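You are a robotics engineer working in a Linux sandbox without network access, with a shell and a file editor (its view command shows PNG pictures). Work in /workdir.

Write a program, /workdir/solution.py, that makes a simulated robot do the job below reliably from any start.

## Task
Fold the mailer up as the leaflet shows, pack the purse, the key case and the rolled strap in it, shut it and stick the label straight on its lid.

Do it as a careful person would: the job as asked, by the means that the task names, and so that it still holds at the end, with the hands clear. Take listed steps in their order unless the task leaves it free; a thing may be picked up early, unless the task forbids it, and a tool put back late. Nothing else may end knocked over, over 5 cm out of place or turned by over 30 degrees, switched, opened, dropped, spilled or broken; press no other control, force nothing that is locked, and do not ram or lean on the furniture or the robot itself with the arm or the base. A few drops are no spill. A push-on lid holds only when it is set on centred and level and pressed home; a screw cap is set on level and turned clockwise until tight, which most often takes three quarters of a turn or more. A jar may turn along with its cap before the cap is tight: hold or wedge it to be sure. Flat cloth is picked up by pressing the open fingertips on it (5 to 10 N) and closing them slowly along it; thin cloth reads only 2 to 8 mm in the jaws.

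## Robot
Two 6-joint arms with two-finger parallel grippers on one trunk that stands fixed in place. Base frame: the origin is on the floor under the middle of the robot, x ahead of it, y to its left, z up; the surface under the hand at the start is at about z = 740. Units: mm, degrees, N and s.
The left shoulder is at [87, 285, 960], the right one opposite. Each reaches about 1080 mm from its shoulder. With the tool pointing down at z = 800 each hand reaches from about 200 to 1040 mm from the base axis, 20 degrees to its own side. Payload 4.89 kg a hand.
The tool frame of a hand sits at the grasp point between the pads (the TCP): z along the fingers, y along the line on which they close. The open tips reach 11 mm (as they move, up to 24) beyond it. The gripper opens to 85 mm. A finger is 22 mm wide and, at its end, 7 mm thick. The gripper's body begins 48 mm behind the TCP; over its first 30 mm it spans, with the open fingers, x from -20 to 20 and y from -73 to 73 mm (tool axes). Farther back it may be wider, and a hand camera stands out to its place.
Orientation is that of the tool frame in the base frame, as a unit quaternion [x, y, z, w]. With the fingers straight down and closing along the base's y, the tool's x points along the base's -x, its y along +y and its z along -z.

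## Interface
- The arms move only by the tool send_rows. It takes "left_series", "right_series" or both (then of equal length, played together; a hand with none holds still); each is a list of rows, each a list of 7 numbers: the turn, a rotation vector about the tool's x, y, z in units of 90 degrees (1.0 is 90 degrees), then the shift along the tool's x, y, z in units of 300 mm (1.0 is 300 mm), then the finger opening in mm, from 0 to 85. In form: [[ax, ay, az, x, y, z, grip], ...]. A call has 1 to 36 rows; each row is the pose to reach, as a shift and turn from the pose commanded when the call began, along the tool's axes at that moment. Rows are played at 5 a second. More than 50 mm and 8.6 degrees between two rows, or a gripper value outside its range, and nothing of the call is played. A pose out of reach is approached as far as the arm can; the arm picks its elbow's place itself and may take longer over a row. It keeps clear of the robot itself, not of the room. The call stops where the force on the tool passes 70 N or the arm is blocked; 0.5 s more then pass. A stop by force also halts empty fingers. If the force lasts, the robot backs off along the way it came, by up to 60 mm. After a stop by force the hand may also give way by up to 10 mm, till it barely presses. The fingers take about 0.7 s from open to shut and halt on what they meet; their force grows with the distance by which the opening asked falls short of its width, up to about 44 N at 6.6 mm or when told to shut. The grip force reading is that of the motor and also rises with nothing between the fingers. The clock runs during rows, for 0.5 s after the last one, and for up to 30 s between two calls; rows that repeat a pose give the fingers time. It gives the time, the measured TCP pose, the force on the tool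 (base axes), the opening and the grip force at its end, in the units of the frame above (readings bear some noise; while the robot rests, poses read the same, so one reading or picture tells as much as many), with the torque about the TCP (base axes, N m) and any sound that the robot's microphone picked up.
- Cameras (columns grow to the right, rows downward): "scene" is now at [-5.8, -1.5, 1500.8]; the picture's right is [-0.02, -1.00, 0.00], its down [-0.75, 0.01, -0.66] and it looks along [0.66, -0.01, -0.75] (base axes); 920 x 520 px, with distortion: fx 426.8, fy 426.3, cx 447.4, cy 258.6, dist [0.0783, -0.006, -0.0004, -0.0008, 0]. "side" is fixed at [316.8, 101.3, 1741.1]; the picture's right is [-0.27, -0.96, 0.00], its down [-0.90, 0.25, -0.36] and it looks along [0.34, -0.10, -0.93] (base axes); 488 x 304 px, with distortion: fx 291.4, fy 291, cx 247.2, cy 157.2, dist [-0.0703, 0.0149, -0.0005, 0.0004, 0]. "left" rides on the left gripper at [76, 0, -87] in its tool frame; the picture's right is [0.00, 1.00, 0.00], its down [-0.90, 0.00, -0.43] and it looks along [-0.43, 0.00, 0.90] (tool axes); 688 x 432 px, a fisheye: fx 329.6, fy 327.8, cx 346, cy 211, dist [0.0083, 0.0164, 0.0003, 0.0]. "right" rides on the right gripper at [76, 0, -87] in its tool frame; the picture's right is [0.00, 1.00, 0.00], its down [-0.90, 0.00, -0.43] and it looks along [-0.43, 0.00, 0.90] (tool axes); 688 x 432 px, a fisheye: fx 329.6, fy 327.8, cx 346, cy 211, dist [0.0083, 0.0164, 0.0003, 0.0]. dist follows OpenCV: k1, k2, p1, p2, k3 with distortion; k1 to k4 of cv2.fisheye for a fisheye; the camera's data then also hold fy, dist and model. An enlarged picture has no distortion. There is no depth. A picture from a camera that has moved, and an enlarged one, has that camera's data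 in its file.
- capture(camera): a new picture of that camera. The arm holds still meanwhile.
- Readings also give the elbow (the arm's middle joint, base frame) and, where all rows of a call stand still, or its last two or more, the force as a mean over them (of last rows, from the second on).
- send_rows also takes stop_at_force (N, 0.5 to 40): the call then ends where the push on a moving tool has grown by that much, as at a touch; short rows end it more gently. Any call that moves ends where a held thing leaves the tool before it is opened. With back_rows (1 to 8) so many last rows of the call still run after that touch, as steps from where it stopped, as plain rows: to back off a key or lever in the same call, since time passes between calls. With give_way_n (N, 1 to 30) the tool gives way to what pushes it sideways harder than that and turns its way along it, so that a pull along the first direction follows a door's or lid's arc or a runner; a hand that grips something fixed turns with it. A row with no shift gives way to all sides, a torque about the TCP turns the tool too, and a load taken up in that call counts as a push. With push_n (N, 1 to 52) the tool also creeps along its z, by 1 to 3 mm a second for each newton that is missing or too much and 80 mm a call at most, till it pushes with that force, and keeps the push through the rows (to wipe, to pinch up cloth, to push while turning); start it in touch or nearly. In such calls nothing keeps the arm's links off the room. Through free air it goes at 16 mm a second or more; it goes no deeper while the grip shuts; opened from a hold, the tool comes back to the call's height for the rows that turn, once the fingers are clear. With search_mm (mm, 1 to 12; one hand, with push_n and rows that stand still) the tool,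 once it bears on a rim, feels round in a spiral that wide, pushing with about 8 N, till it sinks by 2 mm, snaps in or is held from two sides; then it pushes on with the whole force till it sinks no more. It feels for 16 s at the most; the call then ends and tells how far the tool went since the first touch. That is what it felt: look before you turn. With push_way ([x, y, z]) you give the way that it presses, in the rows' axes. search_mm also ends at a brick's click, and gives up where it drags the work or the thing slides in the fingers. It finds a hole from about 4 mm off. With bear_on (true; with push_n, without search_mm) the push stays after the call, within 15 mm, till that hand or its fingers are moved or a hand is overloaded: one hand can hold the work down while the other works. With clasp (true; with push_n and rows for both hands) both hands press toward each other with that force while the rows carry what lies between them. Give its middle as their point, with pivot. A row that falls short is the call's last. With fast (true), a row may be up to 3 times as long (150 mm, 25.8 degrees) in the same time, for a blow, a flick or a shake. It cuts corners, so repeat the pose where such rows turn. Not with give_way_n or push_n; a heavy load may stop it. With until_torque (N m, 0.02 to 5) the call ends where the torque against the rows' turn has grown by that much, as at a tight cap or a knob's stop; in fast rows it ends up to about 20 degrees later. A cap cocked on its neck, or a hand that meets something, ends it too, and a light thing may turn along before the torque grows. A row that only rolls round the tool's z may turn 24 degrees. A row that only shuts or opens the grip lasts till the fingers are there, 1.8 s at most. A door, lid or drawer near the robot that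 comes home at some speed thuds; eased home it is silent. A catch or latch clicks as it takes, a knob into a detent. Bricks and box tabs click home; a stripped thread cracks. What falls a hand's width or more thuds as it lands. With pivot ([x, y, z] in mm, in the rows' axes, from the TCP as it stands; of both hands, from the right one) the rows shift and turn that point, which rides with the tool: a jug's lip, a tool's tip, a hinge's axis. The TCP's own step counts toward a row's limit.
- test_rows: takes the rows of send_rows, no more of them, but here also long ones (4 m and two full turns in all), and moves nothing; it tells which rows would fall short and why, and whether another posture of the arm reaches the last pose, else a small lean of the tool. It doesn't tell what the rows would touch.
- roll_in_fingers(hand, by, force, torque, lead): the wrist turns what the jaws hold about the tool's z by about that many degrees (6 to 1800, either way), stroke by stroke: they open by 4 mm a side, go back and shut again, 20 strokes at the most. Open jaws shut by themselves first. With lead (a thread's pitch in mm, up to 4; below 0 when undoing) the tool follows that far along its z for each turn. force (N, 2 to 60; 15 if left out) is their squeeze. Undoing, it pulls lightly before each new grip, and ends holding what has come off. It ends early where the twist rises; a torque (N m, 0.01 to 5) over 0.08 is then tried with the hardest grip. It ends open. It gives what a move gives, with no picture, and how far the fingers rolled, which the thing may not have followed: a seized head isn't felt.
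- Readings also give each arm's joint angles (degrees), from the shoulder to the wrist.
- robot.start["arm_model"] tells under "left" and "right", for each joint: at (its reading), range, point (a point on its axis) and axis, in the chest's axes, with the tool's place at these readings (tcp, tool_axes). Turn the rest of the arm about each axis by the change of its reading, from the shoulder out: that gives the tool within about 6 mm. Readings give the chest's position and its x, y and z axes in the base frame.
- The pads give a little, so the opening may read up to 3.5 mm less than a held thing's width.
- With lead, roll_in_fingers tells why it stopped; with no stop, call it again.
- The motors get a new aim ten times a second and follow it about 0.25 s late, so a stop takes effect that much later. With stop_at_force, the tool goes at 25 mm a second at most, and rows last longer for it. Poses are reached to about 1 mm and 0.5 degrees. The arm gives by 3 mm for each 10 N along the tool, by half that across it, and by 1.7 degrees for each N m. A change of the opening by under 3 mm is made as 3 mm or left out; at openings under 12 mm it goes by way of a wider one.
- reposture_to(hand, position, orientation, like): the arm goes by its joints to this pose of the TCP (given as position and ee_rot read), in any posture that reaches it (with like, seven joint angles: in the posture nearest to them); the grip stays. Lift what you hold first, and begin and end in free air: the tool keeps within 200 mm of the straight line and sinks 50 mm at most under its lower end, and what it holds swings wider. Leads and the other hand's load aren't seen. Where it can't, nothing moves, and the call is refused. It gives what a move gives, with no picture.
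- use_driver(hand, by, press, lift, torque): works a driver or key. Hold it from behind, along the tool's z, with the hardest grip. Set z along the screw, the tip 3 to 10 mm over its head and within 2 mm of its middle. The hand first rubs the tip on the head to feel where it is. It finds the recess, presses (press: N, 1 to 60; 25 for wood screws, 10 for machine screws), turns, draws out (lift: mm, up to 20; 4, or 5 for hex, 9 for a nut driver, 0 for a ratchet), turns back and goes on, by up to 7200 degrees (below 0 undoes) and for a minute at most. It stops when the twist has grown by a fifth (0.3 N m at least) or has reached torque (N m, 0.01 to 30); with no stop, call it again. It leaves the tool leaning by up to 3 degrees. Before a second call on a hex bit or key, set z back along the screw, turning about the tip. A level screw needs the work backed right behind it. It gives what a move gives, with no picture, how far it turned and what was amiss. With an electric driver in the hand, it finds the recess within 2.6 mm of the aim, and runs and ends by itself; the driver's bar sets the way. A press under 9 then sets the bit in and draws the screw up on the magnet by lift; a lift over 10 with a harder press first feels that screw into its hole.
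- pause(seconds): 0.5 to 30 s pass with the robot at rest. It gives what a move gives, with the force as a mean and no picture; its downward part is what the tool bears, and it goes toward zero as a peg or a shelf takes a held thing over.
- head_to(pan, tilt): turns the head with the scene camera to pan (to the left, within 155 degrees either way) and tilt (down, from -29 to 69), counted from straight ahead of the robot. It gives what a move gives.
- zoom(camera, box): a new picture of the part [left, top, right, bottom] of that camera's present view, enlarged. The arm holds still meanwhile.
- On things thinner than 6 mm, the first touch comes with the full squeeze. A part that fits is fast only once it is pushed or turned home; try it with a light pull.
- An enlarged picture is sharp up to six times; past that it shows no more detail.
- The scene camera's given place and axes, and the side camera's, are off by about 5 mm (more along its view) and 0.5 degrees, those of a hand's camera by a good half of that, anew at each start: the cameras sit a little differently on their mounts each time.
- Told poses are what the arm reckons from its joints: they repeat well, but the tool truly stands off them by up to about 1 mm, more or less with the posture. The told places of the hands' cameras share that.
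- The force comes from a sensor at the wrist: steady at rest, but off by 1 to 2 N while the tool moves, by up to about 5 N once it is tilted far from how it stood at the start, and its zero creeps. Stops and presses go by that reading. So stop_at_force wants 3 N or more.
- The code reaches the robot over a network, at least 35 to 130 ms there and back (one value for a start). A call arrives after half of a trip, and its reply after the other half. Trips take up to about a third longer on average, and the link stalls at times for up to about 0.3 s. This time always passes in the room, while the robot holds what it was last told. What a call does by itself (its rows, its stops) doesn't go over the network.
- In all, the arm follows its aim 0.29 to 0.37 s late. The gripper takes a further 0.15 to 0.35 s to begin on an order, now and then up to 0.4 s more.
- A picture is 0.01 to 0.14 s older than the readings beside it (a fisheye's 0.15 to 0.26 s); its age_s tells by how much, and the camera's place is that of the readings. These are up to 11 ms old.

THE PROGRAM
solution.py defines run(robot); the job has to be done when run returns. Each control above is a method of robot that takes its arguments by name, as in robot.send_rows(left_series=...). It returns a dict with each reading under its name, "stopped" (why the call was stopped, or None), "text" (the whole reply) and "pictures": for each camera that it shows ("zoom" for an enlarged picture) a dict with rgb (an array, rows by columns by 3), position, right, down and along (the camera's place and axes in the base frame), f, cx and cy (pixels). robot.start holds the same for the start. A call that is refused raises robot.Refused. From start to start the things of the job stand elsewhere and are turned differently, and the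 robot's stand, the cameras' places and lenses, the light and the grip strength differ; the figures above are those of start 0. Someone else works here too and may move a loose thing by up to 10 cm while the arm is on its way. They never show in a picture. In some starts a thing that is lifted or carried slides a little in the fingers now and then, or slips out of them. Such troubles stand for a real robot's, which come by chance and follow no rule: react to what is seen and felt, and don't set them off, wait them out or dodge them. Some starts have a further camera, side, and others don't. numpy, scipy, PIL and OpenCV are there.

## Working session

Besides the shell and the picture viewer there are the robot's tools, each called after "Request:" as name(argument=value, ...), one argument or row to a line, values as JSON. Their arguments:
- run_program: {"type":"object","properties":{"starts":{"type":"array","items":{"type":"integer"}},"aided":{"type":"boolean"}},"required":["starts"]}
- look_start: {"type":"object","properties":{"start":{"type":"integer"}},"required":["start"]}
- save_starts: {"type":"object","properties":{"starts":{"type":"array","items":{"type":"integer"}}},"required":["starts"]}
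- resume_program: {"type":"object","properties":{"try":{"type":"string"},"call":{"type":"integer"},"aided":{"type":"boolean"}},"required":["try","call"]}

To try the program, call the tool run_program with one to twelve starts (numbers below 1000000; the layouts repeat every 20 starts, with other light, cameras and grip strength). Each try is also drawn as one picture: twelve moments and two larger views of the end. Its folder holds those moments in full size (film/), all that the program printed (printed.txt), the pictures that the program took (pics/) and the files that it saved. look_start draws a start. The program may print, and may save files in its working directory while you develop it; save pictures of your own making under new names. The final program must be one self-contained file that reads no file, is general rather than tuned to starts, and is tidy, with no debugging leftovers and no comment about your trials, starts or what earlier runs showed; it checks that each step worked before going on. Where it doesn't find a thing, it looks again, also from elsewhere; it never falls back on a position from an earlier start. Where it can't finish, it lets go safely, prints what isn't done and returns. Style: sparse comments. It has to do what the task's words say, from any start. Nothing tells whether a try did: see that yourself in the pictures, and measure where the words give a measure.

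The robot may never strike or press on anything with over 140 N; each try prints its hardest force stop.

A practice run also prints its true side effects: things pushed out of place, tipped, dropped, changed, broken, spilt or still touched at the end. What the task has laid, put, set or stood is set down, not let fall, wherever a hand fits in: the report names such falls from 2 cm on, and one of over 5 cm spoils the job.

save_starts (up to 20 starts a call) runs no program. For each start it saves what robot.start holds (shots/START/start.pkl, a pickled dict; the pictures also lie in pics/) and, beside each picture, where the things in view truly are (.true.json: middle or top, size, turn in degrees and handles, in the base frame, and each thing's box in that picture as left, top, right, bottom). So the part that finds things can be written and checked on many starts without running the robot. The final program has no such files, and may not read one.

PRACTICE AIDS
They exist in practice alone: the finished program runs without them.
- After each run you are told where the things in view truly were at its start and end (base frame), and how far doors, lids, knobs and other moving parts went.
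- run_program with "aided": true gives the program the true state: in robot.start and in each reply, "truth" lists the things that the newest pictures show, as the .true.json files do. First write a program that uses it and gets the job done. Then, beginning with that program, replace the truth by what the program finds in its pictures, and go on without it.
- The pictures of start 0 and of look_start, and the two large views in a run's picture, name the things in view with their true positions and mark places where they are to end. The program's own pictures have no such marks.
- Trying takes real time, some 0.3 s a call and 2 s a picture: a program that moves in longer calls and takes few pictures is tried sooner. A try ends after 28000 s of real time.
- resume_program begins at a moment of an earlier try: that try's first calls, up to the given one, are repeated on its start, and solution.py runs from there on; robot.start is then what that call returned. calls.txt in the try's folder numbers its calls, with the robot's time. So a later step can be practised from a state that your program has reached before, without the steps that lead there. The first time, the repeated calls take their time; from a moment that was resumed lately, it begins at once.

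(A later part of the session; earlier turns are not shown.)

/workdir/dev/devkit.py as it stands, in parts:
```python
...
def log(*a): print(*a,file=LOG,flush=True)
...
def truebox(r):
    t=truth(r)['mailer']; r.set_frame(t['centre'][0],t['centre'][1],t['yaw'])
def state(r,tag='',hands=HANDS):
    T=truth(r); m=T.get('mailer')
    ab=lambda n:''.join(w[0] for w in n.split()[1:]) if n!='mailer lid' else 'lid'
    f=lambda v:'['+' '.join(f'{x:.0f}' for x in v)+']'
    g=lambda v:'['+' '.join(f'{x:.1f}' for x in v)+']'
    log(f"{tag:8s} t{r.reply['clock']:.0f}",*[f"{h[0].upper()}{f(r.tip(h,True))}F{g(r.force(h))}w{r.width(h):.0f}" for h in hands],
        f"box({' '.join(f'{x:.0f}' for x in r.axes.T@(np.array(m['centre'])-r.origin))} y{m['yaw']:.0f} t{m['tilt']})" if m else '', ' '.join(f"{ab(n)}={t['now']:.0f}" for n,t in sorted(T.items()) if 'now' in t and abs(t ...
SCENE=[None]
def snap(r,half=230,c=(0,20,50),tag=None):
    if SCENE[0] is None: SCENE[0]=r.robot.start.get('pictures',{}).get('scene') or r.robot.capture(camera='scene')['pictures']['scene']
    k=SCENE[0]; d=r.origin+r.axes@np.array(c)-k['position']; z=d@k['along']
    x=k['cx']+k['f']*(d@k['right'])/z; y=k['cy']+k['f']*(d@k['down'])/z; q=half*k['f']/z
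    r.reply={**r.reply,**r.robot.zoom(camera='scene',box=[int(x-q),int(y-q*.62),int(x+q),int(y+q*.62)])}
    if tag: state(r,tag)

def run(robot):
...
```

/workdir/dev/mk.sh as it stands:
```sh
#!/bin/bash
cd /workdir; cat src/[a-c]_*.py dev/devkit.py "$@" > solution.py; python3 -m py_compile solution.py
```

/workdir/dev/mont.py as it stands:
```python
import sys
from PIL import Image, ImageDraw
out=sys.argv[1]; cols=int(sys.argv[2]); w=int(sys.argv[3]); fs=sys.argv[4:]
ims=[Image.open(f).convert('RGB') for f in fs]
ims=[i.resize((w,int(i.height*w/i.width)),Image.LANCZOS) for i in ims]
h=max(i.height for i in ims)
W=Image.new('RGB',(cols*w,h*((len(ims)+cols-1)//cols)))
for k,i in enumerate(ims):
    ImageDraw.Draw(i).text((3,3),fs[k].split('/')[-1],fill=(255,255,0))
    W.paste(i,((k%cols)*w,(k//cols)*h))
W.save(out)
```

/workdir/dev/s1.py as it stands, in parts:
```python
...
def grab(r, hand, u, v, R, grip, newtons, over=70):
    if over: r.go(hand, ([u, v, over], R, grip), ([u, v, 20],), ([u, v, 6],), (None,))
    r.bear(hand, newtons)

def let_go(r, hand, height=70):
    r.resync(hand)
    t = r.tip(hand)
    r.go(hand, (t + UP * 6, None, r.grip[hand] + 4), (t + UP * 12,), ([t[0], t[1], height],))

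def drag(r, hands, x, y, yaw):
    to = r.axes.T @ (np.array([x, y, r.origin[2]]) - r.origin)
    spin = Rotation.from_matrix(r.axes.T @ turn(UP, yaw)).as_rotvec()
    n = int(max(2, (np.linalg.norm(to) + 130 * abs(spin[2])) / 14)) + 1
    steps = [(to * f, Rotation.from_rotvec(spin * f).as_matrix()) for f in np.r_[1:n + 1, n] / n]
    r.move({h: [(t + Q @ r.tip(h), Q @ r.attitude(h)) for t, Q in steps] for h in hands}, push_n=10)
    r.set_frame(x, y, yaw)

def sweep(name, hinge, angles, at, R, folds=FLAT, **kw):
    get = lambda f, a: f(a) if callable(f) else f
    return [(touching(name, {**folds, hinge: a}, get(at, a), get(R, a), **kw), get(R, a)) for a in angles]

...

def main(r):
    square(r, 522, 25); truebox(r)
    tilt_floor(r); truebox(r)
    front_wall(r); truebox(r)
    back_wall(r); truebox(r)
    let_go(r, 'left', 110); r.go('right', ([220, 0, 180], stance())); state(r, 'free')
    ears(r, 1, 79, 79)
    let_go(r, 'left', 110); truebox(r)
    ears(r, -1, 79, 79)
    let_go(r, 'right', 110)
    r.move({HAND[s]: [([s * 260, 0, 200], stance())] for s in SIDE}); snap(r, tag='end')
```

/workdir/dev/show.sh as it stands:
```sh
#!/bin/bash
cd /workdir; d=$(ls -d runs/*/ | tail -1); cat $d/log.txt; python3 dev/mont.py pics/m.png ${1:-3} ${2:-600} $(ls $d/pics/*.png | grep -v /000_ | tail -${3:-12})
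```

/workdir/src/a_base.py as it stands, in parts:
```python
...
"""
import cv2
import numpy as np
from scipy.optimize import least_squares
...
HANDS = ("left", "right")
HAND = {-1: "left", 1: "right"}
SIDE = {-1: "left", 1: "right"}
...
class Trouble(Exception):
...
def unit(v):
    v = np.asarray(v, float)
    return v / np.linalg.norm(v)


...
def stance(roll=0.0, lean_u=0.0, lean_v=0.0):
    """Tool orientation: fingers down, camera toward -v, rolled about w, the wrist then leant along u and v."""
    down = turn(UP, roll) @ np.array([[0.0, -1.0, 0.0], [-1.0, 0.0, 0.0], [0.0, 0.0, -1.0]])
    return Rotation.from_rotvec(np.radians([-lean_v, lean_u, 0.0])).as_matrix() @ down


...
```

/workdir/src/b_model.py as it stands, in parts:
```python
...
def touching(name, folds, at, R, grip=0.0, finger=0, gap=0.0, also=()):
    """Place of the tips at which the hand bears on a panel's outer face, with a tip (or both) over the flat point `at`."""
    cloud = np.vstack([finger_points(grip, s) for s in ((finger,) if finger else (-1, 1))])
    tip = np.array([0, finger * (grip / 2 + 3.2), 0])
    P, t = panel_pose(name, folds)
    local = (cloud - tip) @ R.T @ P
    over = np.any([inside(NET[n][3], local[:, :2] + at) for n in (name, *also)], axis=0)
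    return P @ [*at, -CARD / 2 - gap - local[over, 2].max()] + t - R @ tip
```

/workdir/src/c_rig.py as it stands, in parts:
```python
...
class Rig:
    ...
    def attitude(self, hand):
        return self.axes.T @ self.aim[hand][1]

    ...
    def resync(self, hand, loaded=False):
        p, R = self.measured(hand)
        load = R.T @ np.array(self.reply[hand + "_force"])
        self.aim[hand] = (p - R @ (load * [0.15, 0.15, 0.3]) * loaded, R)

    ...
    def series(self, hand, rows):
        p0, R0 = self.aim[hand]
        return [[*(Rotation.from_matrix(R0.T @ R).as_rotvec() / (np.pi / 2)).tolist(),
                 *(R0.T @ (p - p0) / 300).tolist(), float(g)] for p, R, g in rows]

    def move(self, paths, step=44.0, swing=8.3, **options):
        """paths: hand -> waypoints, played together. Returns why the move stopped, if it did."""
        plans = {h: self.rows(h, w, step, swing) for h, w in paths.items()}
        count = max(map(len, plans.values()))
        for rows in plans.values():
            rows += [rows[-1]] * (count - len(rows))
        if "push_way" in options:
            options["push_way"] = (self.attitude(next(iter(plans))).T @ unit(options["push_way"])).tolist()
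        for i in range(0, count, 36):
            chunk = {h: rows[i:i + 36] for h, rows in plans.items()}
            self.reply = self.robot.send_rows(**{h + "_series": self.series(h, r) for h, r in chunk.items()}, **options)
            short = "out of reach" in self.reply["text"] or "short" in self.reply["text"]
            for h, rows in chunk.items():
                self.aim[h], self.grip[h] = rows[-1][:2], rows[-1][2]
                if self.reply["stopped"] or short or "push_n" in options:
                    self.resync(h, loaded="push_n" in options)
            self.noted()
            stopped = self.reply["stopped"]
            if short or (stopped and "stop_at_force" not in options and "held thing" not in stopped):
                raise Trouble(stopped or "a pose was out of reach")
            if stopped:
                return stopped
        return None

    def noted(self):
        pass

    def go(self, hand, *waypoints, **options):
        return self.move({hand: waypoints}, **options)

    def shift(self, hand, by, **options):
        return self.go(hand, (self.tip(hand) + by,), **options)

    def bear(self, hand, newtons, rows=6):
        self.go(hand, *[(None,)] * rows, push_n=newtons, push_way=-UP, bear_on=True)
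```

```bash
cd /workdir; dev/show.sh 4 480
```

```text
start    t0 L[-346 -67 302]F[0.0 0.0 0.0]w85 R[214 -55 271]F[0.0 0.0 0.0]w85 box(0 0 1 y-81 t0) 
hold     t6 L[-125 -0 2]F[-1.3 -1.8 9.1]w0 R[125 1 3]F[0.7 -2.6 10.9]w0 box(0 0 1 y-81 t0) 
drag     t8 L[-126 1 2]F[-4.5 0.8 8.5]w0 R[125 2 3]F[-1.4 3.7 8.8]w0 box(-3 9 1 y-88 t0) 
up       t9 L[-126 -0 68]F[-0.3 0.2 -0.5]w0 R[125 0 68]F[-0.1 -0.2 -0.4]w0 box(-3 8 2 y-88 t0) 
hold     t16 L[-19 86 4]F[-0.8 -7.0 25.2]w0 R[56 -135 -36]F[0.2 -1.2 -0.6]w0 box(0 0 2 y-88 t0) 
b0       t22 L[-19 87 4]F[-0.4 -4.1 24.2]w0 R[55 37 150]F[0.1 -2.0 0.2]w0 box(-0 51 55 y-88 t86) bw=86 fw=4 low=1
off      t24 L[-19 87 4]F[-0.9 -3.5 24.6]w0 R[56 -148 59]F[-0.3 -0.3 -1.2]w0 box(0 14 37 y-88 t41) bw=41 fw=1 low=1
rocked   t34 L[-55 27 2]F[-0.7 -3.9 24.1]w51 R[56 -147 59]F[-0.2 -0.6 -1.2]w0 box(1 -0 1 y-88 t0) bw=37 fw=1 low=1
fw       t40 L[-56 28 2]F[-0.4 0.6 25.1]w51 R[50 -16 25]F[1.2 -8.4 13.4]w0 box(1 3 1 y-86 t0) bw=37 fw=148 lfe=-29 rfe=-29 row=1
off      t42 L[-56 28 2]F[-1.1 0.4 25.2]w51 R[50 -119 59]F[-0.2 -0.6 -1.1]w0 box(1 3 1 y-86 t0) bw=37 fw=76 lfe=-12 rfe=-12
hold     t52 L[-180 -0 3]F[1.4 -1.8 29.1]w77 R[135 244 69]F[0.1 0.9 0.0]w0 box(-0 -1 2 y-86 t0) lfe=-12
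bw       t56 L[-180 -0 3]F[0.8 -1.7 30.1]w77 R[50 -51 144]F[0.2 1.3 0.3]w0 box(-0 -1 2 y-86 t0) lfe=-12 lid=7 rfe=-12
bw       t59 L[-180 -0 3]F[2.3 -2.6 30.7]w77 R[1 32 38]F[1.1 1.6 3.0]w0 box(-0 -1 2 y-86 t0) bw=131 fw=75 lfe=-12 lid=1
bw       t61 L[-180 -0 3]F[0.9 -2.0 29.1]w77 R[0 20 29]F[0.3 11.3 24.7]w0 box(-0 -4 1 y-87 t0) bw=144 fw=75 lbe=-13 lfe=-12 lid=1 rbe=-13
off      t66 L[-180 -0 3]F[-0.6 -2.9 29.3]w77 R[145 136 178]F[0.1 0.5 -0.2]w0 box(-0 -4 2 y-87 t0) lbe=-5 lfe=-12 rbe=-5
free     t71 L[-181 -1 97]F[0.6 0.2 -0.7]w79 R[220 1 178]F[0.0 0.7 0.1]w0 box(0 1 2 y-87 t0) lbe=-5 lfe=-12 lid=1
hold     t78 L[-54 0 3]F[-1.7 -2.9 25.1]w52 R[118 -86 81]F[-0.2 -0.3 -0.6]w0 box(0 1 1 y-87 t0) bw=77 fw=75 lbe=-5 lfe=-12 lid=1 rfe=-12
fe90     t82 L[-54 0 3]F[-1.5 -2.5 24.9]w52 R[104 -23 22]F[1.0 -0.4 0.2]w0 box(0 1 1 y-87 t0) bw=77 fw=80 lbe=-5 lfe=-12 rbe=-5 rfe=87
fe       t84 L[-54 1 3]F[-1.7 -2.6 25.0]w52 R[54 -46 18]F[2.6 2.4 1.6]w0 box(0 1 1 y-87 t0) bw=77 fw=47 lbe=-5 lfe=-6 rfe=172
off      t87 L[-54 1 3]F[-1.8 -2.0 24.8]w52 R[117 -30 91]F[-0.2 -0.1 -0.7]w0 box(0 1 1 y-87 t0) bw=77 fw=58 lbe=-5 lfe=-9 rfe=91
be40     t90 L[-55 1 3]F[-1.8 -2.5 25.4]w51 R[135 54 20]F[0.5 1.2 -1.3]w0 box(-1 2 1 y-86 t0) bw=91 fw=58 lbe=-5 lfe=-9 rbe=30 rlw=-2
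be90     t92 L[-55 1 3]F[-1.5 -2.3 25.2]w51 R[103 22 26]F[0.8 0.3 -1.4]w0 box(-1 2 1 y-86 t0) bw=89 fw=58 lbe=-5 rbe=86 rfe=91 rlw=-2
be       t95 L[-55 1 3]F[-2.3 -2.1 25.2]w51 R[53 51 21]F[0.2 -1.8 -0.4]w0 box(-1 2 1 y-86 t0) bw=63 fw=58 lbe=-5 lfe=-9 rbe=170 rfe=91 rlw=-2
off      t98 L[-55 1 3]F[-2.1 -0.2 25.2]w51 R[138 1 95]F[-0.5 -0.6 -1.1]w0 box(-1 2 1 y-86 t0) bw=63 fw=58 lbe=-5 lfe=-9 rbe=88 rfe=91
hold     t106 L[-117 -87 71]F[-0.2 0.1 -0.4]w0 R[55 -0 4]F[0.1 -5.3 25.7]w52 box(0 0 1 y-87 t0) bw=63 fw=58 lfe=-9 rbe=88 rfe=91
fe90     t109 L[-102 -24 13]F[-0.3 -0.4 -0.7]w0 R[56 1 4]F[2.5 -1.7 25.9]w51 box(1 3 1 y-88 t0) bw=63 fw=27 lfe=-2 rbe=88 rfe=91
fe       t112 L[-52 -48 10]F[0.2 2.9 1.4]w0 R[56 1 4]F[2.5 -1.4 25.1]w51 box(1 3 1 y-88 t0) bw=63 fw=25 lfe=-2 rbe=88 rfe=91
off      t114 L[-117 -32 81]F[0.4 0.4 -1.1]w0 R[56 1 4]F[2.5 -0.3 24.5]w52 box(1 3 1 y-88 t0) bw=63 fw=27 lfe=-2 rbe=88 rfe=91
be40     t118 L[-134 54 11]F[-0.5 1.1 0.0]w0 R[58 -0 3]F[8.4 -5.1 24.5]w52 box(5 3 1 y-90 t0) bw=77 fw=28 lbe=37 llw=-1 rbe=88 rfe=91
be90     t120 L[-102 21 18]F[-0.8 0.2 0.1]w0 R[58 -0 3]F[7.8 -4.8 24.7]w52 box(4 3 1 y-90 t0) bw=77 fw=28 lbe=82 lfe=-3 rbe=88 rfe=91
be       t124 L[-53 51 12]F[0.1 -0.8 0.7]w0 R[58 -0 3]F[7.2 -4.6 24.6]w52 box(4 4 1 y-90 t0) bw=64 fw=28 lbe=169 llw=-1 rbe=88 rfe=91
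off      t126 L[-138 -0 85]F[0.3 0.2 -0.2]w0 R[58 -0 3]F[8.1 -3.9 24.3]w52 box(4 4 1 y-90 t0) bw=64 fw=28 lfe=-3 rbe=88 rfe=91
end      t131 L[-260 -0 187]F[0.1 0.1 -0.7]w0 R[261 -1 185]F[-0.6 0.2 -0.5]w53 box(3 3 3 y-90 t1) llw=-1 rbe=88 rlw=-1
```

View /workdir/pics/m.png

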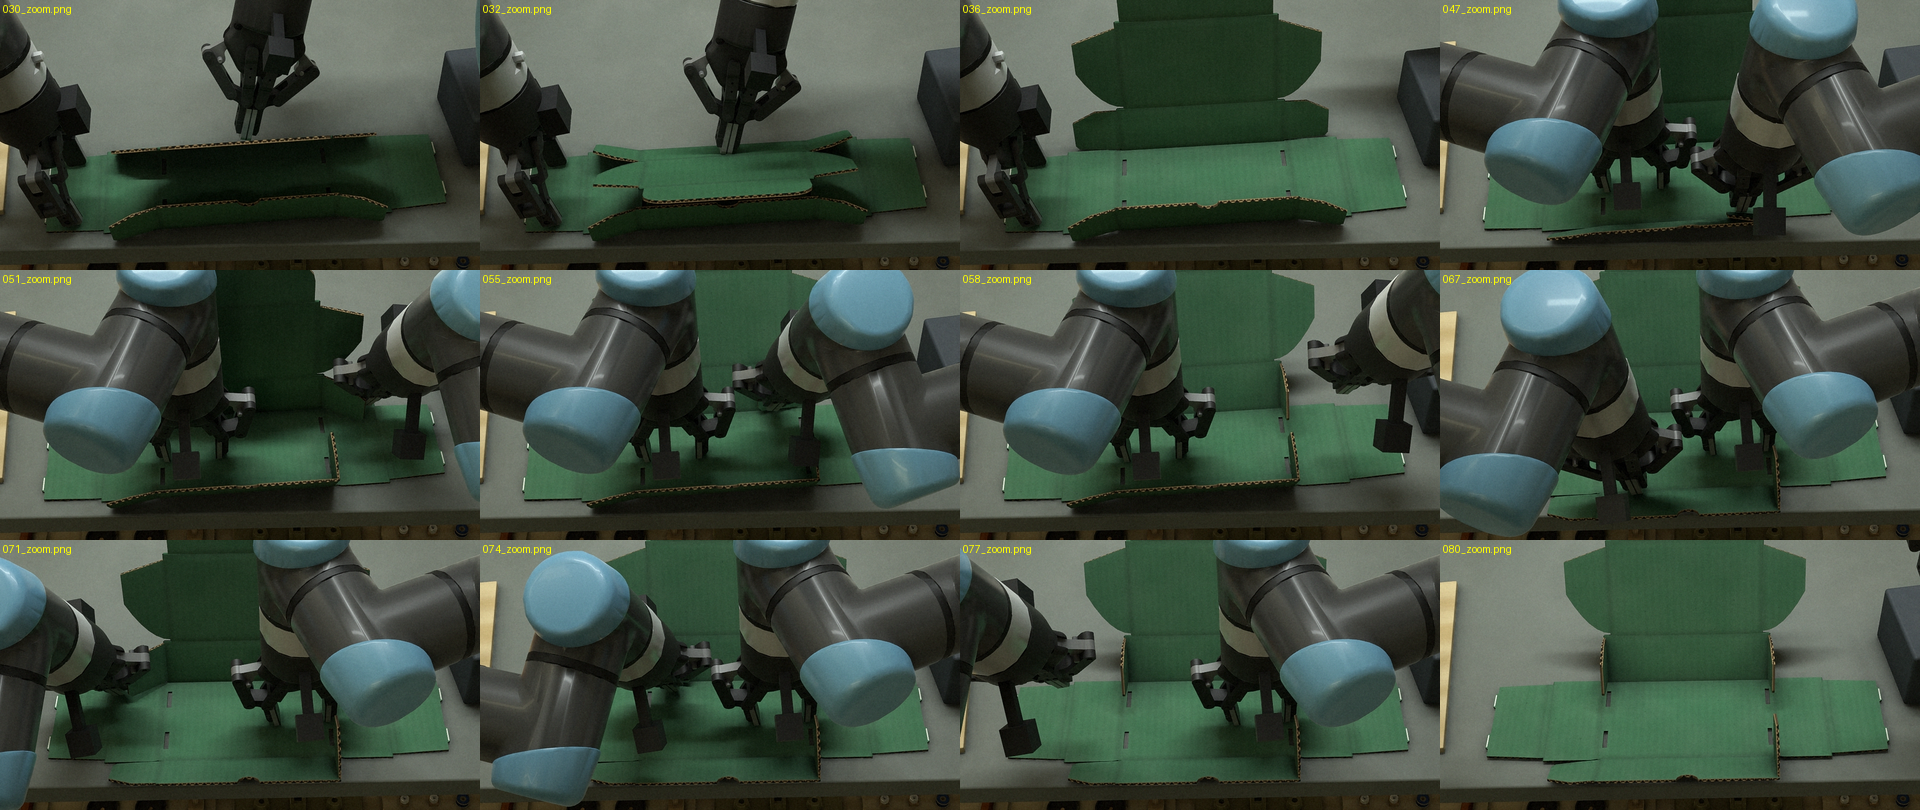

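```bash
cd /workdir; sed -n 1,2p runs/019_start0/calls.txt | cut -c1-200; grep -n "" runs/019_start0/calls.txt | sed -n 54,62p | cut -c1-120
python3 - <<'E'
s=open('dev/s1.py').read()
open('dev/s1.py','w').write(s[:s.index('def main(')])
E
cat > dev/s2.py <<'E'

def raise_outer(r, s):
    side = SIDE[s]
    R = lambda a: stance(0, 5 * s, np.interp(a, [30, 90], [-40, -25]))
    way = sweep(side + ' inner', side + ' outer', np.r_[0:91:7.5, 94], lambda a: (s * 188, np.interp(a, [20, 70], [-39, -25])), R)
    p0 = way[0][0]
    r.go(HAND[s], (p0 + [0, -45, 80], R(0), 0), (p0 + [0, -35, -5],), (p0 + [0, 0, -5],), *way); snap(r, tag='outer')
    r.go(HAND[s], *way[-3:4:-2], (way[4][0] + [s * 20, -60, 20],)); state(r, 'off')

def roll_in(r, s):
    side, hand = SIDE[s], HAND[s]
    R = stance()
    def at(outer, over, grip):
        top = min(90, over * 0.55)
        folds = {side + ' outer': outer, side + ' top': top, side + ' inner': over - top}
        return touching(side + ' inner', folds, (s * 194, 0), R, grip, finger=s), R, grip
    way = [at(a, 0, 55) for a in np.r_[30:91:10]] + [at(90, a, 55) for a in np.r_[10:101:10]]
    def pinch(over):
        p, _, g = at(90, over, 55)
        for _ in range(3):
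            g = max(0, min(55, 95 - s * p[0] + g / 2)); p = at(90, over, g)[0]
        return p, R, g
    last = [pinch(a) for a in np.r_[110:176:6.5]]
    for w in last: log(w[0], round(w[2], 1))
    p0 = way[0][0]
    r.go(hand, (p0 + [s * 10, -50, 40], R, 55), (p0 + [s * 10, 0, 0],), *way[:7]); state(r, 'up')
    r.go(hand, *way[7:]); snap(r, tag='over')
    r.go(hand, *[w for w in last[:5] for _ in (0, 1)]); snap(r, tag='half')
    r.go(hand, *[w for w in last[5:] for _ in (0, 1)]); snap(r, tag='down')
    r.go(hand, (None, None, 0), (None,), (None,), (None,)); snap(r, tag='pinch')
    r.go(hand, (None, None, 30), (None,), (None,)); r.shift(hand, [0, 0, 90]); r.shift(hand, [s * 120, 0, 40]); snap(r, tag='off')

def main(r):
    R = stance(0, 8, -15)
    way = sweep('front', 'front', np.r_[45:96:10], (50, -97), R)
    r.go('right', ([120, -130, 90], R), (way[0][0] + [0, -10, 0],), *way); state(r, 'fw')
    r.go('right', *way[::-2]); state(r, 'off')
    r.go('right', ([170, -150, 90],))
    drag(r, ['left'], 528 + 32 - 10, 24, -88); r.bear('left', 25); truebox(r); state(r, 'B')
    raise_outer(r, 1); truebox(r)
    roll_in(r, 1)
    let_go(r, 'left', 110); r.move({HAND[s]: [([s * 260, 0, 200], stance())] for s in SIDE}); snap(r, tag='end')
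E
dev/mk.sh dev/s1.py dev/s2.py
```

```text
1 2.6 s send_rows
2 4.2 s send_rows
54:54 118.1 s zoom
55:55 119.9 s send_rows
56:56 123.5 s send_rows
57:57 123.7 s zoom
58:58 125.9 s send_rows
59:59 126.0 s zoom
60:60 127.9 s send_rows
61:61 130.7 s send_rows
62:62 130.9 s zoom
```

```bash
cd /workdir; sed -n 42,47p runs/019_start0/calls.txt | tr '\n' ';'
```

```text
42 95.4 s zoom;43 97.7 s send_rows;44 97.9 s zoom;45 99.7 s send_rows;46 101.9 s send_rows;47 103.7 s send_rows;
```

Request:
resume_program(
  try="019_start0",
  call=44,
  aided=true,
)

```text
start 0: the program ran to its end; ended at 118 s after 11 calls; force stops 1, the hardest at 70 N; side effects: parcel is still touched; picture: runs/020_start0/film.png
truly, at the start (base frame, mm): mailer middle [637.0, 42.0, 741.0], turned -81.0 degrees; purse middle [617.0, 347.0, 758.0], turned -77.0 degrees; mailer inside top [641.0, 43.0, 743.0], turned -81.0 degrees; key case middle [702.0, 357.0, 758.0], turned -88.0 degrees; rolled strap middle [786.0, 366.0, 759.0], turned 97.0 degrees; label middle [633.0, -272.0, 815.0], turned -82.0 degrees; label feeder middle [692.0, -263.0, 777.0], turned -82.0 degrees; mailer right inner wall middle [665.0, -138.0, 741.0], turned to 0.0 degrees (shut 90.0, open 0.0); mailer right wall top middle [660.0, -108.0, 741.0], turned to 0.0 degrees (shut 90.0, open 0.0); mailer right front ear middle [575.0, -82.0, 741.0], turned to -0.0 degrees (shut 90.0, open 0.0); mailer right outer wall middle [655.0, -77.0, 741.0], turned to -0.0 degrees (shut 90.0, open 0.0); mailer right back ear middle [734.0, -58.0, 741.0], turned to 0.0 degrees (shut 90.0, open 0.0); mailer front wall middle [557.0, 30.0, 741.0], turned to -0.0 degrees (shut 90.0, open 0.0); mailer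 left inner wall middle [610.0, 222.0, 741.0], turned to 0.0 degrees (shut 90.0, open 0.0); order board middle [702.0, 357.0, 744.0], turned -83.0 degrees; mailer right lid wing middle [813.0, -34.0, 741.0], turned to 0.0 degrees (shut 90.0, open 0.0)
truly, at the end (base frame, mm): mailer middle [574.0, 26.0, 742.0], turned -76.0 degrees; purse middle [617.0, 347.0, 758.0], turned -77.0 degrees; mailer inside top [578.0, 27.0, 743.0], turned -76.0 degrees; key case middle [702.0, 357.0, 758.0], turned -88.0 degrees; rolled strap middle [786.0, 366.0, 759.0], turned 97.0 degrees; label middle [663.0, -266.0, 815.0], turned -77.0 degrees; mailer left outer wall middle [545.0, 144.0, 742.0], turned to 0.1 degrees (shut 90.0, open 0.0); mailer front wall middle [515.0, 12.0, 768.0], turned to 75.3 degrees (shut 90.0, open 0.0); mailer left front ear middle [485.0, 121.0, 766.0], turned to -8.7 degrees (shut 90.0, open 0.0); mailer left wall top middle [538.0, 174.0, 742.0], turned to -0.4 degrees (shut 90.0, open 0.0); label feeder middle [692.0, -263.0, 777.0], turned -81.0 degrees; mailer back wall middle [638.0, 42.0, 766.0], turned to 64.3 degrees (shut 90.0, open 0.0); mailer left back ear middle [612.0, 153.0, 764.0], turned to -4.7 degrees (shut 90.0, open 0.0); mailer right inner wall middle [612.0, -128.0, 801.0], turned to 1.1 degrees (shut 90.0, open 0.0); mailer left inner wall middle [531.0, 203.0, 742.0], turned to 0.4 degrees (shut 90.0, open 0.0); mailer right wall top middle [607.0, -107.0, 780.0], turned to 1.0 degrees (shut 90.0, open 0.0)
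truly, parts that move: mailer right inner wall turns from 90 (shut) to 0 (open) degrees: 0 at the start, -0.1 to 4.8 on the way, 1.1 at the end; mailer right wall top turns from 90 (shut) to 0 (open) degrees: 0 at the start, 0 to 5.8 on the way, 1 at the end; mailer right front ear turns from 90 (shut) to 0 (open) degrees: -0 at the start, -29 to 172 on the way, 91 at the end; mailer right outer wall turns from 90 (shut) to 0 (open) degrees: -0 at the start, -0 to 87.1 on the way, 87 at the end; mailer right back ear turns from 90 (shut) to 0 (open) degrees: 0 at the start, -12.9 to 170.5 on the way, 88.5 at the end; mailer front wall turns from 90 (shut) to 0 (open) degrees: -0 at the start, -0 to 147.9 on the way, 75.3 at the end; mailer left inner wall turns from 90 (shut) to 0 (open) degrees: 0 at the start, 0 to 0.6 on the way, 0.4 at the end; mailer right lid wing turns from 90 (shut) to 0 (open) degrees: 0 at the start, -1.5 to 0.1 on the way, -1.5 at the end
```

```bash
cd /workdir; dev/show.sh 4 480
```

```text
start    t98 L[-54 -0 4]F[-2.3 -0.6 24.9]w51 R[139 -4 96]F[-0.3 -0.4 -0.9]w0 box(0 0 1 y-86 t0) bw=63 fw=58 lbe=-5 lfe=-9 rbe=88 rfe=91
fw       t101 L[-54 0 4]F[-1.7 0.8 24.3]w51 R[50 -63 45]F[0.5 -5.3 -0.8]w0 box(0 1 1 y-86 t0) bw=63 fw=92 lbe=-5 lfe=-9 rbe=88 rfe=91
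off      t102 L[-54 0 4]F[-1.9 -0.6 24.5]w51 R[50 -93 27]F[-0.5 0.0 -0.7]w0 box(0 1 1 y-86 t0) bw=63 fw=76 lbe=-5 lfe=-9 rfe=91
B        t108 L[-56 -8 1]F[-0.3 3.3 24.4]w54 R[167 -97 89]F[-0.5 -0.5 -1.2]w0 box(0 0 1 y-85 t0) bw=64 fw=75 lbe=-5 lfe=-9 rfe=91
outer    t113 L[-56 -8 -5]F[1.3 3.8 19.5]w55 R[100 -25 97]F[1.2 -2.5 -1.3]w0 box(-3 12 1 y-76 t0) bw=64 fw=75 lbe=-5 lfe=-9 rfe=91 riw=5 row=87 rwt=6
off      t116 L[-56 -9 -17]F[1.1 3.6 17.4]w62 R[213 -95 39]F[-0.7 -0.7 -1.2]w0 box(-3 12 2 y-76 t0) bw=64 fw=75 lbe=-5 lfe=-9 rfe=91 riw=1
[73.6  0.  48.4] 42.9
[74.1  0.  44.1] 41.8
[74.9  0.  39.9] 40.2
[75.9  0.  35.9] 38.2
[77.1  0.  32.1] 35.7
[78.5  0.  28.5] 32.9
[80.1  0.  25.3] 29.7
[81.9  0.  22.4] 26.2
[83.8  0.  19.9] 22.3
[85.9  0.  18.2] 18.2
[88.   0.  17.1] 13.9
   > stopped in row 8 (right hand): the force on the tool passed its limit at 70 N (the readings are from after the stop); the commanded pose is now the measured one
TROUBLE stopped in row 8 (right hand): the force on the tool passed its limit at 70 N (the readings are from after the stop); the commanded pose is now the measured one
trouble  t118 L[-56 -14 -13]F[-3.7 -4.6 15.1]w57 R[268 -37 -0]F[-0.6 -1.1 2.3]w58 box(0 0 2 y-76 t0) bw=64 fw=75 lbe=-5 lfe=-9 riw=1 rwt=1
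```

View /workdir/pics/m.png

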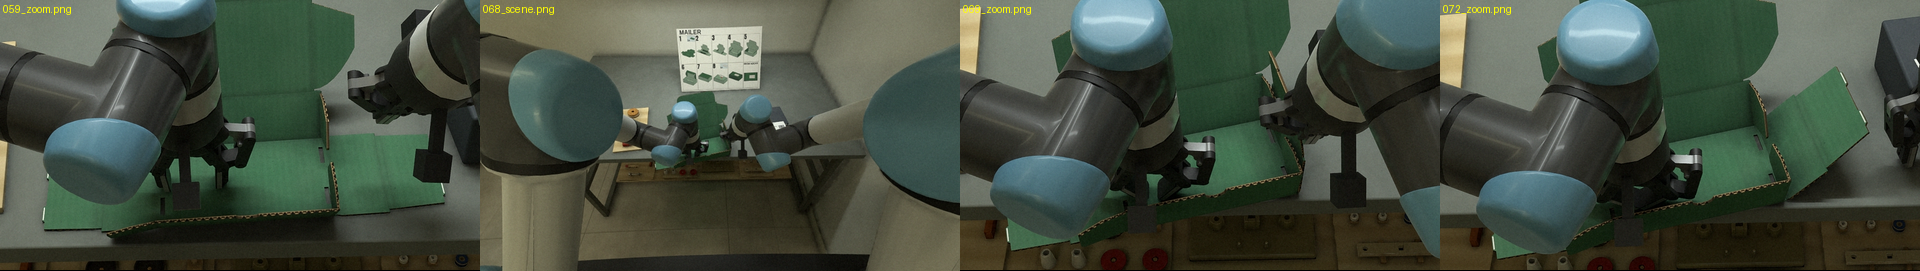

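```bash
cd /workdir; python3 - <<'E'
s=open('src/b_model.py').read()
s=s.replace("""    tip = np.array([0, finger""","""    cloud = cloud[cloud[:, 2] > -40]
    tip = np.array([0, finger""")
open('src/b_model.py','w').write(s)
s=open('dev/s2.py').read()
s=s.replace("R = lambda a: stance(0, 5 * s, np.interp(a, [30, 90], [-40, -25]))","R = lambda a: stance(0, 0, -40)").replace("np.interp(a, [20, 70], [-39, -25])","np.interp(a, [0, 60], [-35, -39])")
s=s.replace("""        return touching(side + ' inner', folds, (s * 194, 0), R, grip, finger=s), R, grip
    way = [at(a, 0, 55) for a in np.r_[30:91:10]]""","""        a = np.radians(outer)
        return touching(side + ' inner', folds, (s * (206.5 - 13 * np.sin(a) + 10 * np.cos(a)), np.interp(outer, [60, 90], [-10, -5])), R, grip, finger=s), R, grip
    way = [at(a, 0, np.interp(a, [40, 80], [15, 55])) for a in np.r_[30:91:10]]""")
s=s.replace("(p0 + [s * 10, -50, 40], R, 55), (p0 + [s * 10, 0, 0],)","(p0 + [s * 5, -60, 10], R, 15), (p0 + [s * 5, 0, 0],)").replace("    for w in last: log(w[0], round(w[2], 1))\n","")
s=s.replace("""    drag(r, ['left'], 528 + 32 - 10, 24, -88); r.bear('left', 25); truebox(r); state(r, 'B')""",
"""    let_go(r, 'left', 30); truebox(r); grab(r, 'left', -45, 10, stance(0, -8, -10), 0, 10, over=30)
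    drag(r, ['left'], 528 + 32 - 8, 24, -87); r.bear('left', 30); truebox(r); state(r, 'B')""")
open('dev/s2.py','w').write(s)
E
dev/mk.sh dev/s1.py dev/s2.py
cat > dev/show.sh <<'E'
#!/bin/bash
cd /workdir; d=$(ls -d runs/*/ | tail -1); cat $d/log.txt; n=${3:-$(grep -c '\*$' $d/log.txt)}; python3 dev/mont.py pics/m.png ${1:-3} ${2:-600} $(ls $d/pics/*.png | grep -v /000_ | tail -$n)
E
python3 - <<'E'
s=open('/workdir/dev/devkit.py').read()
s=s.replace("    if tag: state(r,tag)\n","    state(r,tag or '',mark='*')\n").replace("def state(r,tag='',hands=HANDS):","def state(r,tag='',hands=HANDS,mark=''):").replace("abs(t['now'])>0.6))","abs(t['now'])>1.6)+mark)")
open('/workdir/dev/devkit.py','w').write(s)
E
dev/mk.sh dev/s1.py dev/s2.py
```

```text
(no output)
```

Request:
resume_program(
  try="019_start0",
  call=44,
  aided=true,
)

```text
start 0: the program ran to its end; ended at 115 s after 11 calls; force stops 1, the hardest at 70 N; side effects: parcel is still touched; picture: runs/021_start0/film.png
truly, at the start (base frame, mm): mailer middle [637.0, 42.0, 741.0], turned -81.0 degrees; purse middle [617.0, 347.0, 758.0], turned -77.0 degrees; mailer inside top [641.0, 43.0, 743.0], turned -81.0 degrees; key case middle [702.0, 357.0, 758.0], turned -88.0 degrees; rolled strap middle [786.0, 366.0, 759.0], turned 97.0 degrees; label middle [633.0, -272.0, 815.0], turned -82.0 degrees; label feeder middle [692.0, -263.0, 777.0], turned -82.0 degrees; mailer right inner wall middle [665.0, -138.0, 741.0], turned to 0.0 degrees (shut 90.0, open 0.0); mailer right wall top middle [660.0, -108.0, 741.0], turned to 0.0 degrees (shut 90.0, open 0.0); mailer right front ear middle [575.0, -82.0, 741.0], turned to -0.0 degrees (shut 90.0, open 0.0); mailer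 right outer wall middle [655.0, -77.0, 741.0], turned to -0.0 degrees (shut 90.0, open 0.0); mailer right back ear middle [734.0, -58.0, 741.0], turned to 0.0 degrees (shut 90.0, open 0.0); mailer front wall middle [557.0, 30.0, 741.0], turned to -0.0 degrees (shut 90.0, open 0.0); mailer left inner wall middle [610.0, 222.0, 741.0], turned to 0.0 degrees (shut 90.0, open 0.0); order board middle [702.0, 357.0, 744.0], turned -83.0 degrees; mailer right lid wing middle [813.0, -34.0, 741.0], turned to 0.0 degrees (shut 90.0, open 0.0)
truly, at the end (base frame, mm): mailer middle [608.0, 23.0, 741.0], turned -85.0 degrees; purse middle [617.0, 347.0, 758.0], turned -77.0 degrees; mailer inside top [612.0, 24.0, 743.0], turned -85.0 degrees; key case middle [702.0, 357.0, 758.0], turned -88.0 degrees; rolled strap middle [786.0, 366.0, 759.0], turned 97.0 degrees; label middle [633.0, -272.0, 815.0], turned -82.0 degrees; mailer left outer wall middle [598.0, 144.0, 742.0], turned to 0.1 degrees (shut 90.0, open 0.0); mailer back wall middle [674.0, 29.0, 766.0], turned to 63.2 degrees (shut 90.0, open 0.0); mailer front wall middle [548.0, 18.0, 768.0], turned to 75.5 degrees (shut 90.0, open 0.0); mailer left back ear middle [666.0, 142.0, 764.0], turned to -4.7 degrees (shut 90.0, open 0.0); mailer left front ear middle [535.0, 131.0, 766.0], turned to -8.7 degrees (shut 90.0, open 0.0); mailer right inner wall middle [623.0, -158.0, 742.0], turned to -0.1 degrees (shut 90.0, open 0.0); mailer right wall top middle [621.0, -128.0, 742.0], turned to 0.3 degrees (shut 90.0, open 0.0); mailer left wall top middle [596.0, 175.0, 742.0], turned to -0.4 degrees (shut 90.0, open 0.0); mailer right front ear middle [578.0, -69.0, 773.0], turned to 91.1 degrees (shut 90.0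, open 0.0); mailer right outer wall middle [618.0, -97.0, 742.0], turned to 0.2 degrees (shut 90.0, open 0.0)
truly, parts that move: mailer right inner wall turns from 90 (shut) to 0 (open) degrees: 0 at the start, -0.1 to 0 on the way, -0.1 at the end; mailer right wall top turns from 90 (shut) to 0 (open) degrees: 0 at the start, 0 to 0.3 on the way, 0.3 at the end; mailer right front ear turns from 90 (shut) to 0 (open) degrees: -0 at the start, -0 to 91.3 on the way, 91.1 at the end; mailer right outer wall turns from 90 (shut) to 0 (open) degrees: -0 at the start, -0 to 0.2 on the way, 0.2 at the end; mailer right back ear turns from 90 (shut) to 0 (open) degrees: 0 at the start, 0 to 88.5 on the way, 88.5 at the end; mailer front wall turns from 90 (shut) to 0 (open) degrees: -0 at the start, -0 to 92.5 on the way, 75.5 at the end; mailer left inner wall turns from 90 (shut) to 0 (open) degrees: 0 at the start, 0 to 0.4 on the way, 0.4 at the end; mailer right lid wing turns from 90 (shut) to 0 (open) degrees: 0 at the start, 0 to 0 on the way, 0 at the end
```

```bash
cd /workdir; dev/show.sh 4 480
```

```text
start    t98 L[-54 -0 4]F[-2.3 -0.6 24.9]w51 R[139 -4 96]F[-0.3 -0.4 -0.9]w0 box(0 0 1 y-86 t0) bw=63 fw=58 lbe=-5 lfe=-9 rbe=88 rfe=91
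fw       t101 L[-54 1 4]F[-1.8 0.8 24.6]w51 R[50 -62 45]F[-0.9 -5.1 -0.7]w0 box(0 1 1 y-86 t0) bw=63 fw=92 lbe=-5 lfe=-9 rbe=88 rfe=91
off      t103 L[-54 1 4]F[-1.9 0.3 24.5]w51 R[50 -93 27]F[-0.3 0.3 -0.7]w0 box(0 1 1 y-86 t0) bw=63 fw=76 lbe=-5 lfe=-9 rfe=91
   > stopped in row 3 (left hand): the held thing left the tool; the commanded pose is now the measured one
B        t112 L[-47 9 4]F[-3.4 -6.8 31.4]w0 R[165 -144 89]F[-0.5 -0.7 -0.6]w0 box(0 0 1 y-85 t0) bw=63 fw=76 lbe=-5 lfe=-9 rfe=91
   > stopped in row 7 (right hand): the force on the tool passed its limit at 70 N (the readings are from after the stop); the commanded pose is now the measured one
TROUBLE stopped in row 7 (right hand): the force on the tool passed its limit at 70 N (the readings are from after the stop); the commanded pose is now the measured one
trouble  t114 L[-48 9 4]F[-0.8 -1.7 5.5]w0 R[187 -74 7]F[-0.3 -3.9 3.3]w0 box(0 0 1 y-85 t0) bw=63 fw=76 lbe=-5 lfe=-9 rfe=91*
```

View /workdir/pics/m.png

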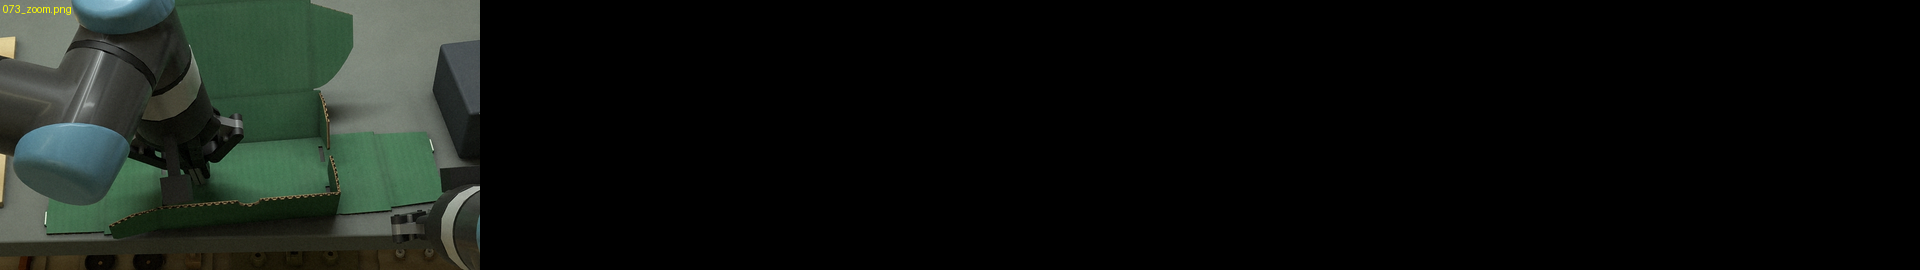

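```bash
cd /workdir; python3 - <<'E'
s=open('src/c_rig.py').read()
a=s.index('    def move('); b=s.index('    def noted(')
s=s[:a]+'''    def move(self, paths, step=44.0, swing=8.3, carrying=False, **options):
        """paths: hand -> waypoints, played together. Returns why the move stopped early, if it did."""
        plans = {h: self.rows(h, w, step, swing) for h, w in paths.items()}
        count = max(map(len, plans.values()))
        for rows in plans.values():
            rows += [rows[-1]] * (count - len(rows))
        if "push_way" in options:
            options["push_way"] = (self.attitude(next(iter(plans))).T @ unit(options["push_way"])).tolist()
        done = 0
        while done < count:
            chunk = {h: rows[done:done + 36] for h, rows in plans.items()}
            self.reply = self.robot.send_rows(**{h + "_series": self.series(h, r) for h, r in chunk.items()}, **options)
            stopped, short = self.reply["stopped"], "out of reach" in self.reply["text"]
            for h, rows in chunk.items():
                self.aim[h], self.grip[h] = rows[-1][:2], rows[-1][2]
                if stopped or short or "push_n" in options:
                    self.resync(h, loaded="push_n" in options)
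            self.noted()
            if stopped and "held thing" in stopped and not carrying:
                # Fingertips that only bear on the card count as holding it: go on from where the hands are.
                row = int(re.search(r"row (\\d+)", stopped).group(1))
                gaps = [max(np.linalg.norm(rows[i][0] - self.aim[h][0]) for h, rows in chunk.items())
                        for i in range(row)]
                done += max(1, row - 1 - int(np.argmin(gaps[::-1])))
            elif short or (stopped and "passed its limit" in stopped) or (stopped and "block" in stopped):
                raise Trouble(stopped or "a pose was out of reach")
            elif stopped:
                return stopped
            else:
                done += 36
        return None

'''+s[b:]
open('src/c_rig.py','w').write(s)
s=open('src/a_base.py').read()
s=s.replace("import cv2\n","import re\n\nimport cv2\n")
open('src/a_base.py','w').write(s)
s=open('dev/s2.py').read()
s=s.replace("stance(0, -8, -10), 0, 10","stance(0, 0, -10), 0, 10")
open('dev/s2.py','w').write(s)
E
dev/mk.sh dev/s1.py dev/s2.py
```

```text
(no output)
```

Request:
resume_program(
  try="019_start0",
  call=44,
  aided=true,
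)

```text
start 0: the program ran to its end; ended at 116 s after 11 calls; force stops 1, the hardest at 79 N; side effects: parcel is still touched; picture: runs/022_start0/film.png
truly, at the start (base frame, mm): mailer middle [637.0, 42.0, 741.0], turned -81.0 degrees; purse middle [617.0, 347.0, 758.0], turned -77.0 degrees; mailer inside top [641.0, 43.0, 743.0], turned -81.0 degrees; key case middle [702.0, 357.0, 758.0], turned -88.0 degrees; rolled strap middle [786.0, 366.0, 759.0], turned 97.0 degrees; label middle [633.0, -272.0, 815.0], turned -82.0 degrees; label feeder middle [692.0, -263.0, 777.0], turned -82.0 degrees; mailer right inner wall middle [665.0, -138.0, 741.0], turned to 0.0 degrees (shut 90.0, open 0.0); mailer right wall top middle [660.0, -108.0, 741.0], turned to 0.0 degrees (shut 90.0, open 0.0); mailer right front ear middle [575.0, -82.0, 741.0], turned to -0.0 degrees (shut 90.0, open 0.0); mailer right outer wall middle [655.0, -77.0, 741.0], turned to -0.0 degrees (shut 90.0, open 0.0); mailer right back ear middle [734.0, -58.0, 741.0], turned to 0.0 degrees (shut 90.0, open 0.0); mailer front wall middle [557.0, 30.0, 741.0], turned to -0.0 degrees (shut 90.0, open 0.0); mailer left inner wall middle [610.0, 222.0, 741.0], turned to 0.0 degrees (shut 90.0, open 0.0); order board middle [702.0, 357.0, 744.0], turned -83.0 degrees; mailer right lid wing middle [813.0, -34.0, 741.0], turned to 0.0 degrees (shut 90.0, open 0.0)
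truly, at the end (base frame, mm): mailer middle [575.0, 21.0, 741.0], turned -83.0 degrees; purse middle [617.0, 347.0, 758.0], turned -77.0 degrees; mailer inside top [578.0, 22.0, 743.0], turned -83.0 degrees; key case middle [702.0, 357.0, 758.0], turned -88.0 degrees; rolled strap middle [786.0, 366.0, 759.0], turned 97.0 degrees; label middle [633.0, -272.0, 815.0], turned -82.0 degrees; mailer front wall middle [514.0, 14.0, 768.0], turned to 75.2 degrees (shut 90.0, open 0.0); mailer left outer wall middle [561.0, 142.0, 742.0], turned to 0.1 degrees (shut 90.0, open 0.0); mailer left front ear middle [498.0, 127.0, 766.0], turned to -8.7 degrees (shut 90.0, open 0.0); mailer right inner wall middle [595.0, -160.0, 742.0], turned to -0.1 degrees (shut 90.0, open 0.0); mailer back wall middle [640.0, 29.0, 767.0], turned to 64.8 degrees (shut 90.0, open 0.0); mailer right wall top middle [592.0, -129.0, 742.0], turned to 0.2 degrees (shut 90.0, open 0.0); mailer left back ear middle [628.0, 142.0, 764.0], turned to -4.7 degrees (shut 90.0, open 0.0); mailer left wall top middle [557.0, 172.0, 742.0], turned to -0.4 degrees (shut 90.0, open 0.0); mailer right outer wall middle [588.0, -99.0, 742.0], turned to 0.3 degrees (shut 90.0, open 0.0); mailer right front ear middle [547.0, -72.0, 773.0], turned to 91.1 degrees (shut 90.0, open 0.0)
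truly, parts that move: mailer right inner wall turns from 90 (shut) to 0 (open) degrees: 0 at the start, -0.1 to 0 on the way, -0.1 at the end; mailer right wall top turns from 90 (shut) to 0 (open) degrees: 0 at the start, 0 to 0.3 on the way, 0.2 at the end; mailer right front ear turns from 90 (shut) to 0 (open) degrees: -0 at the start, -0 to 91.3 on the way, 91.1 at the end; mailer right outer wall turns from 90 (shut) to 0 (open) degrees: -0 at the start, -0 to 0.3 on the way, 0.3 at the end; mailer right back ear turns from 90 (shut) to 0 (open) degrees: 0 at the start, 0 to 88.5 on the way, 88.5 at the end; mailer front wall turns from 90 (shut) to 0 (open) degrees: -0 at the start, -0 to 92.5 on the way, 75.2 at the end; mailer left inner wall turns from 90 (shut) to 0 (open) degrees: 0 at the start, 0 to 0.4 on the way, 0.4 at the end; mailer right lid wing turns from 90 (shut) to 0 (open) degrees: 0 at the start, 0 to 0 on the way, 0 at the end
```

```bash
cd /workdir; dev/show.sh 4 480
```

```text
start    t98 L[-54 -0 4]F[-2.3 -0.6 24.9]w51 R[139 -4 96]F[-0.3 -0.4 -0.9]w0 box(0 0 1 y-86 t0) bw=63 fw=58 lbe=-5 lfe=-9 rbe=88 rfe=91
fw       t101 L[-54 0 4]F[-1.7 1.1 24.5]w51 R[50 -62 45]F[-0.2 -4.6 -0.7]w0 box(0 1 1 y-86 t0) bw=63 fw=92 lbe=-5 lfe=-9 rbe=88 rfe=91
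off      t102 L[-54 0 4]F[-2.5 -0.5 24.6]w51 R[51 -93 27]F[-0.5 0.0 -0.6]w0 box(0 1 1 y-86 t0) bw=63 fw=76 lbe=-5 lfe=-9 rfe=91
B        t113 L[-49 -7 4]F[-3.7 3.4 28.9]w0 R[161 -115 90]F[-0.3 -0.3 -0.7]w0 box(0 0 1 y-83 t0) bw=65 fw=75 lbe=-5 lfe=-9 rfe=91
   > stopped in row 9 (right hand): the force on the tool passed its limit at 79 N (the readings are from after the stop); the commanded pose is now the measured one
TROUBLE stopped in row 9 (right hand): the force on the tool passed its limit at 79 N (the readings are from after the stop); the commanded pose is now the measured one
trouble  t116 L[-49 -7 4]F[-0.6 -1.8 5.0]w0 R[187 -71 -31]F[-0.9 -6.5 2.3]w0 box(0 1 1 y-83 t0) bw=65 fw=75 lbe=-5 lfe=-9 rfe=91*
```

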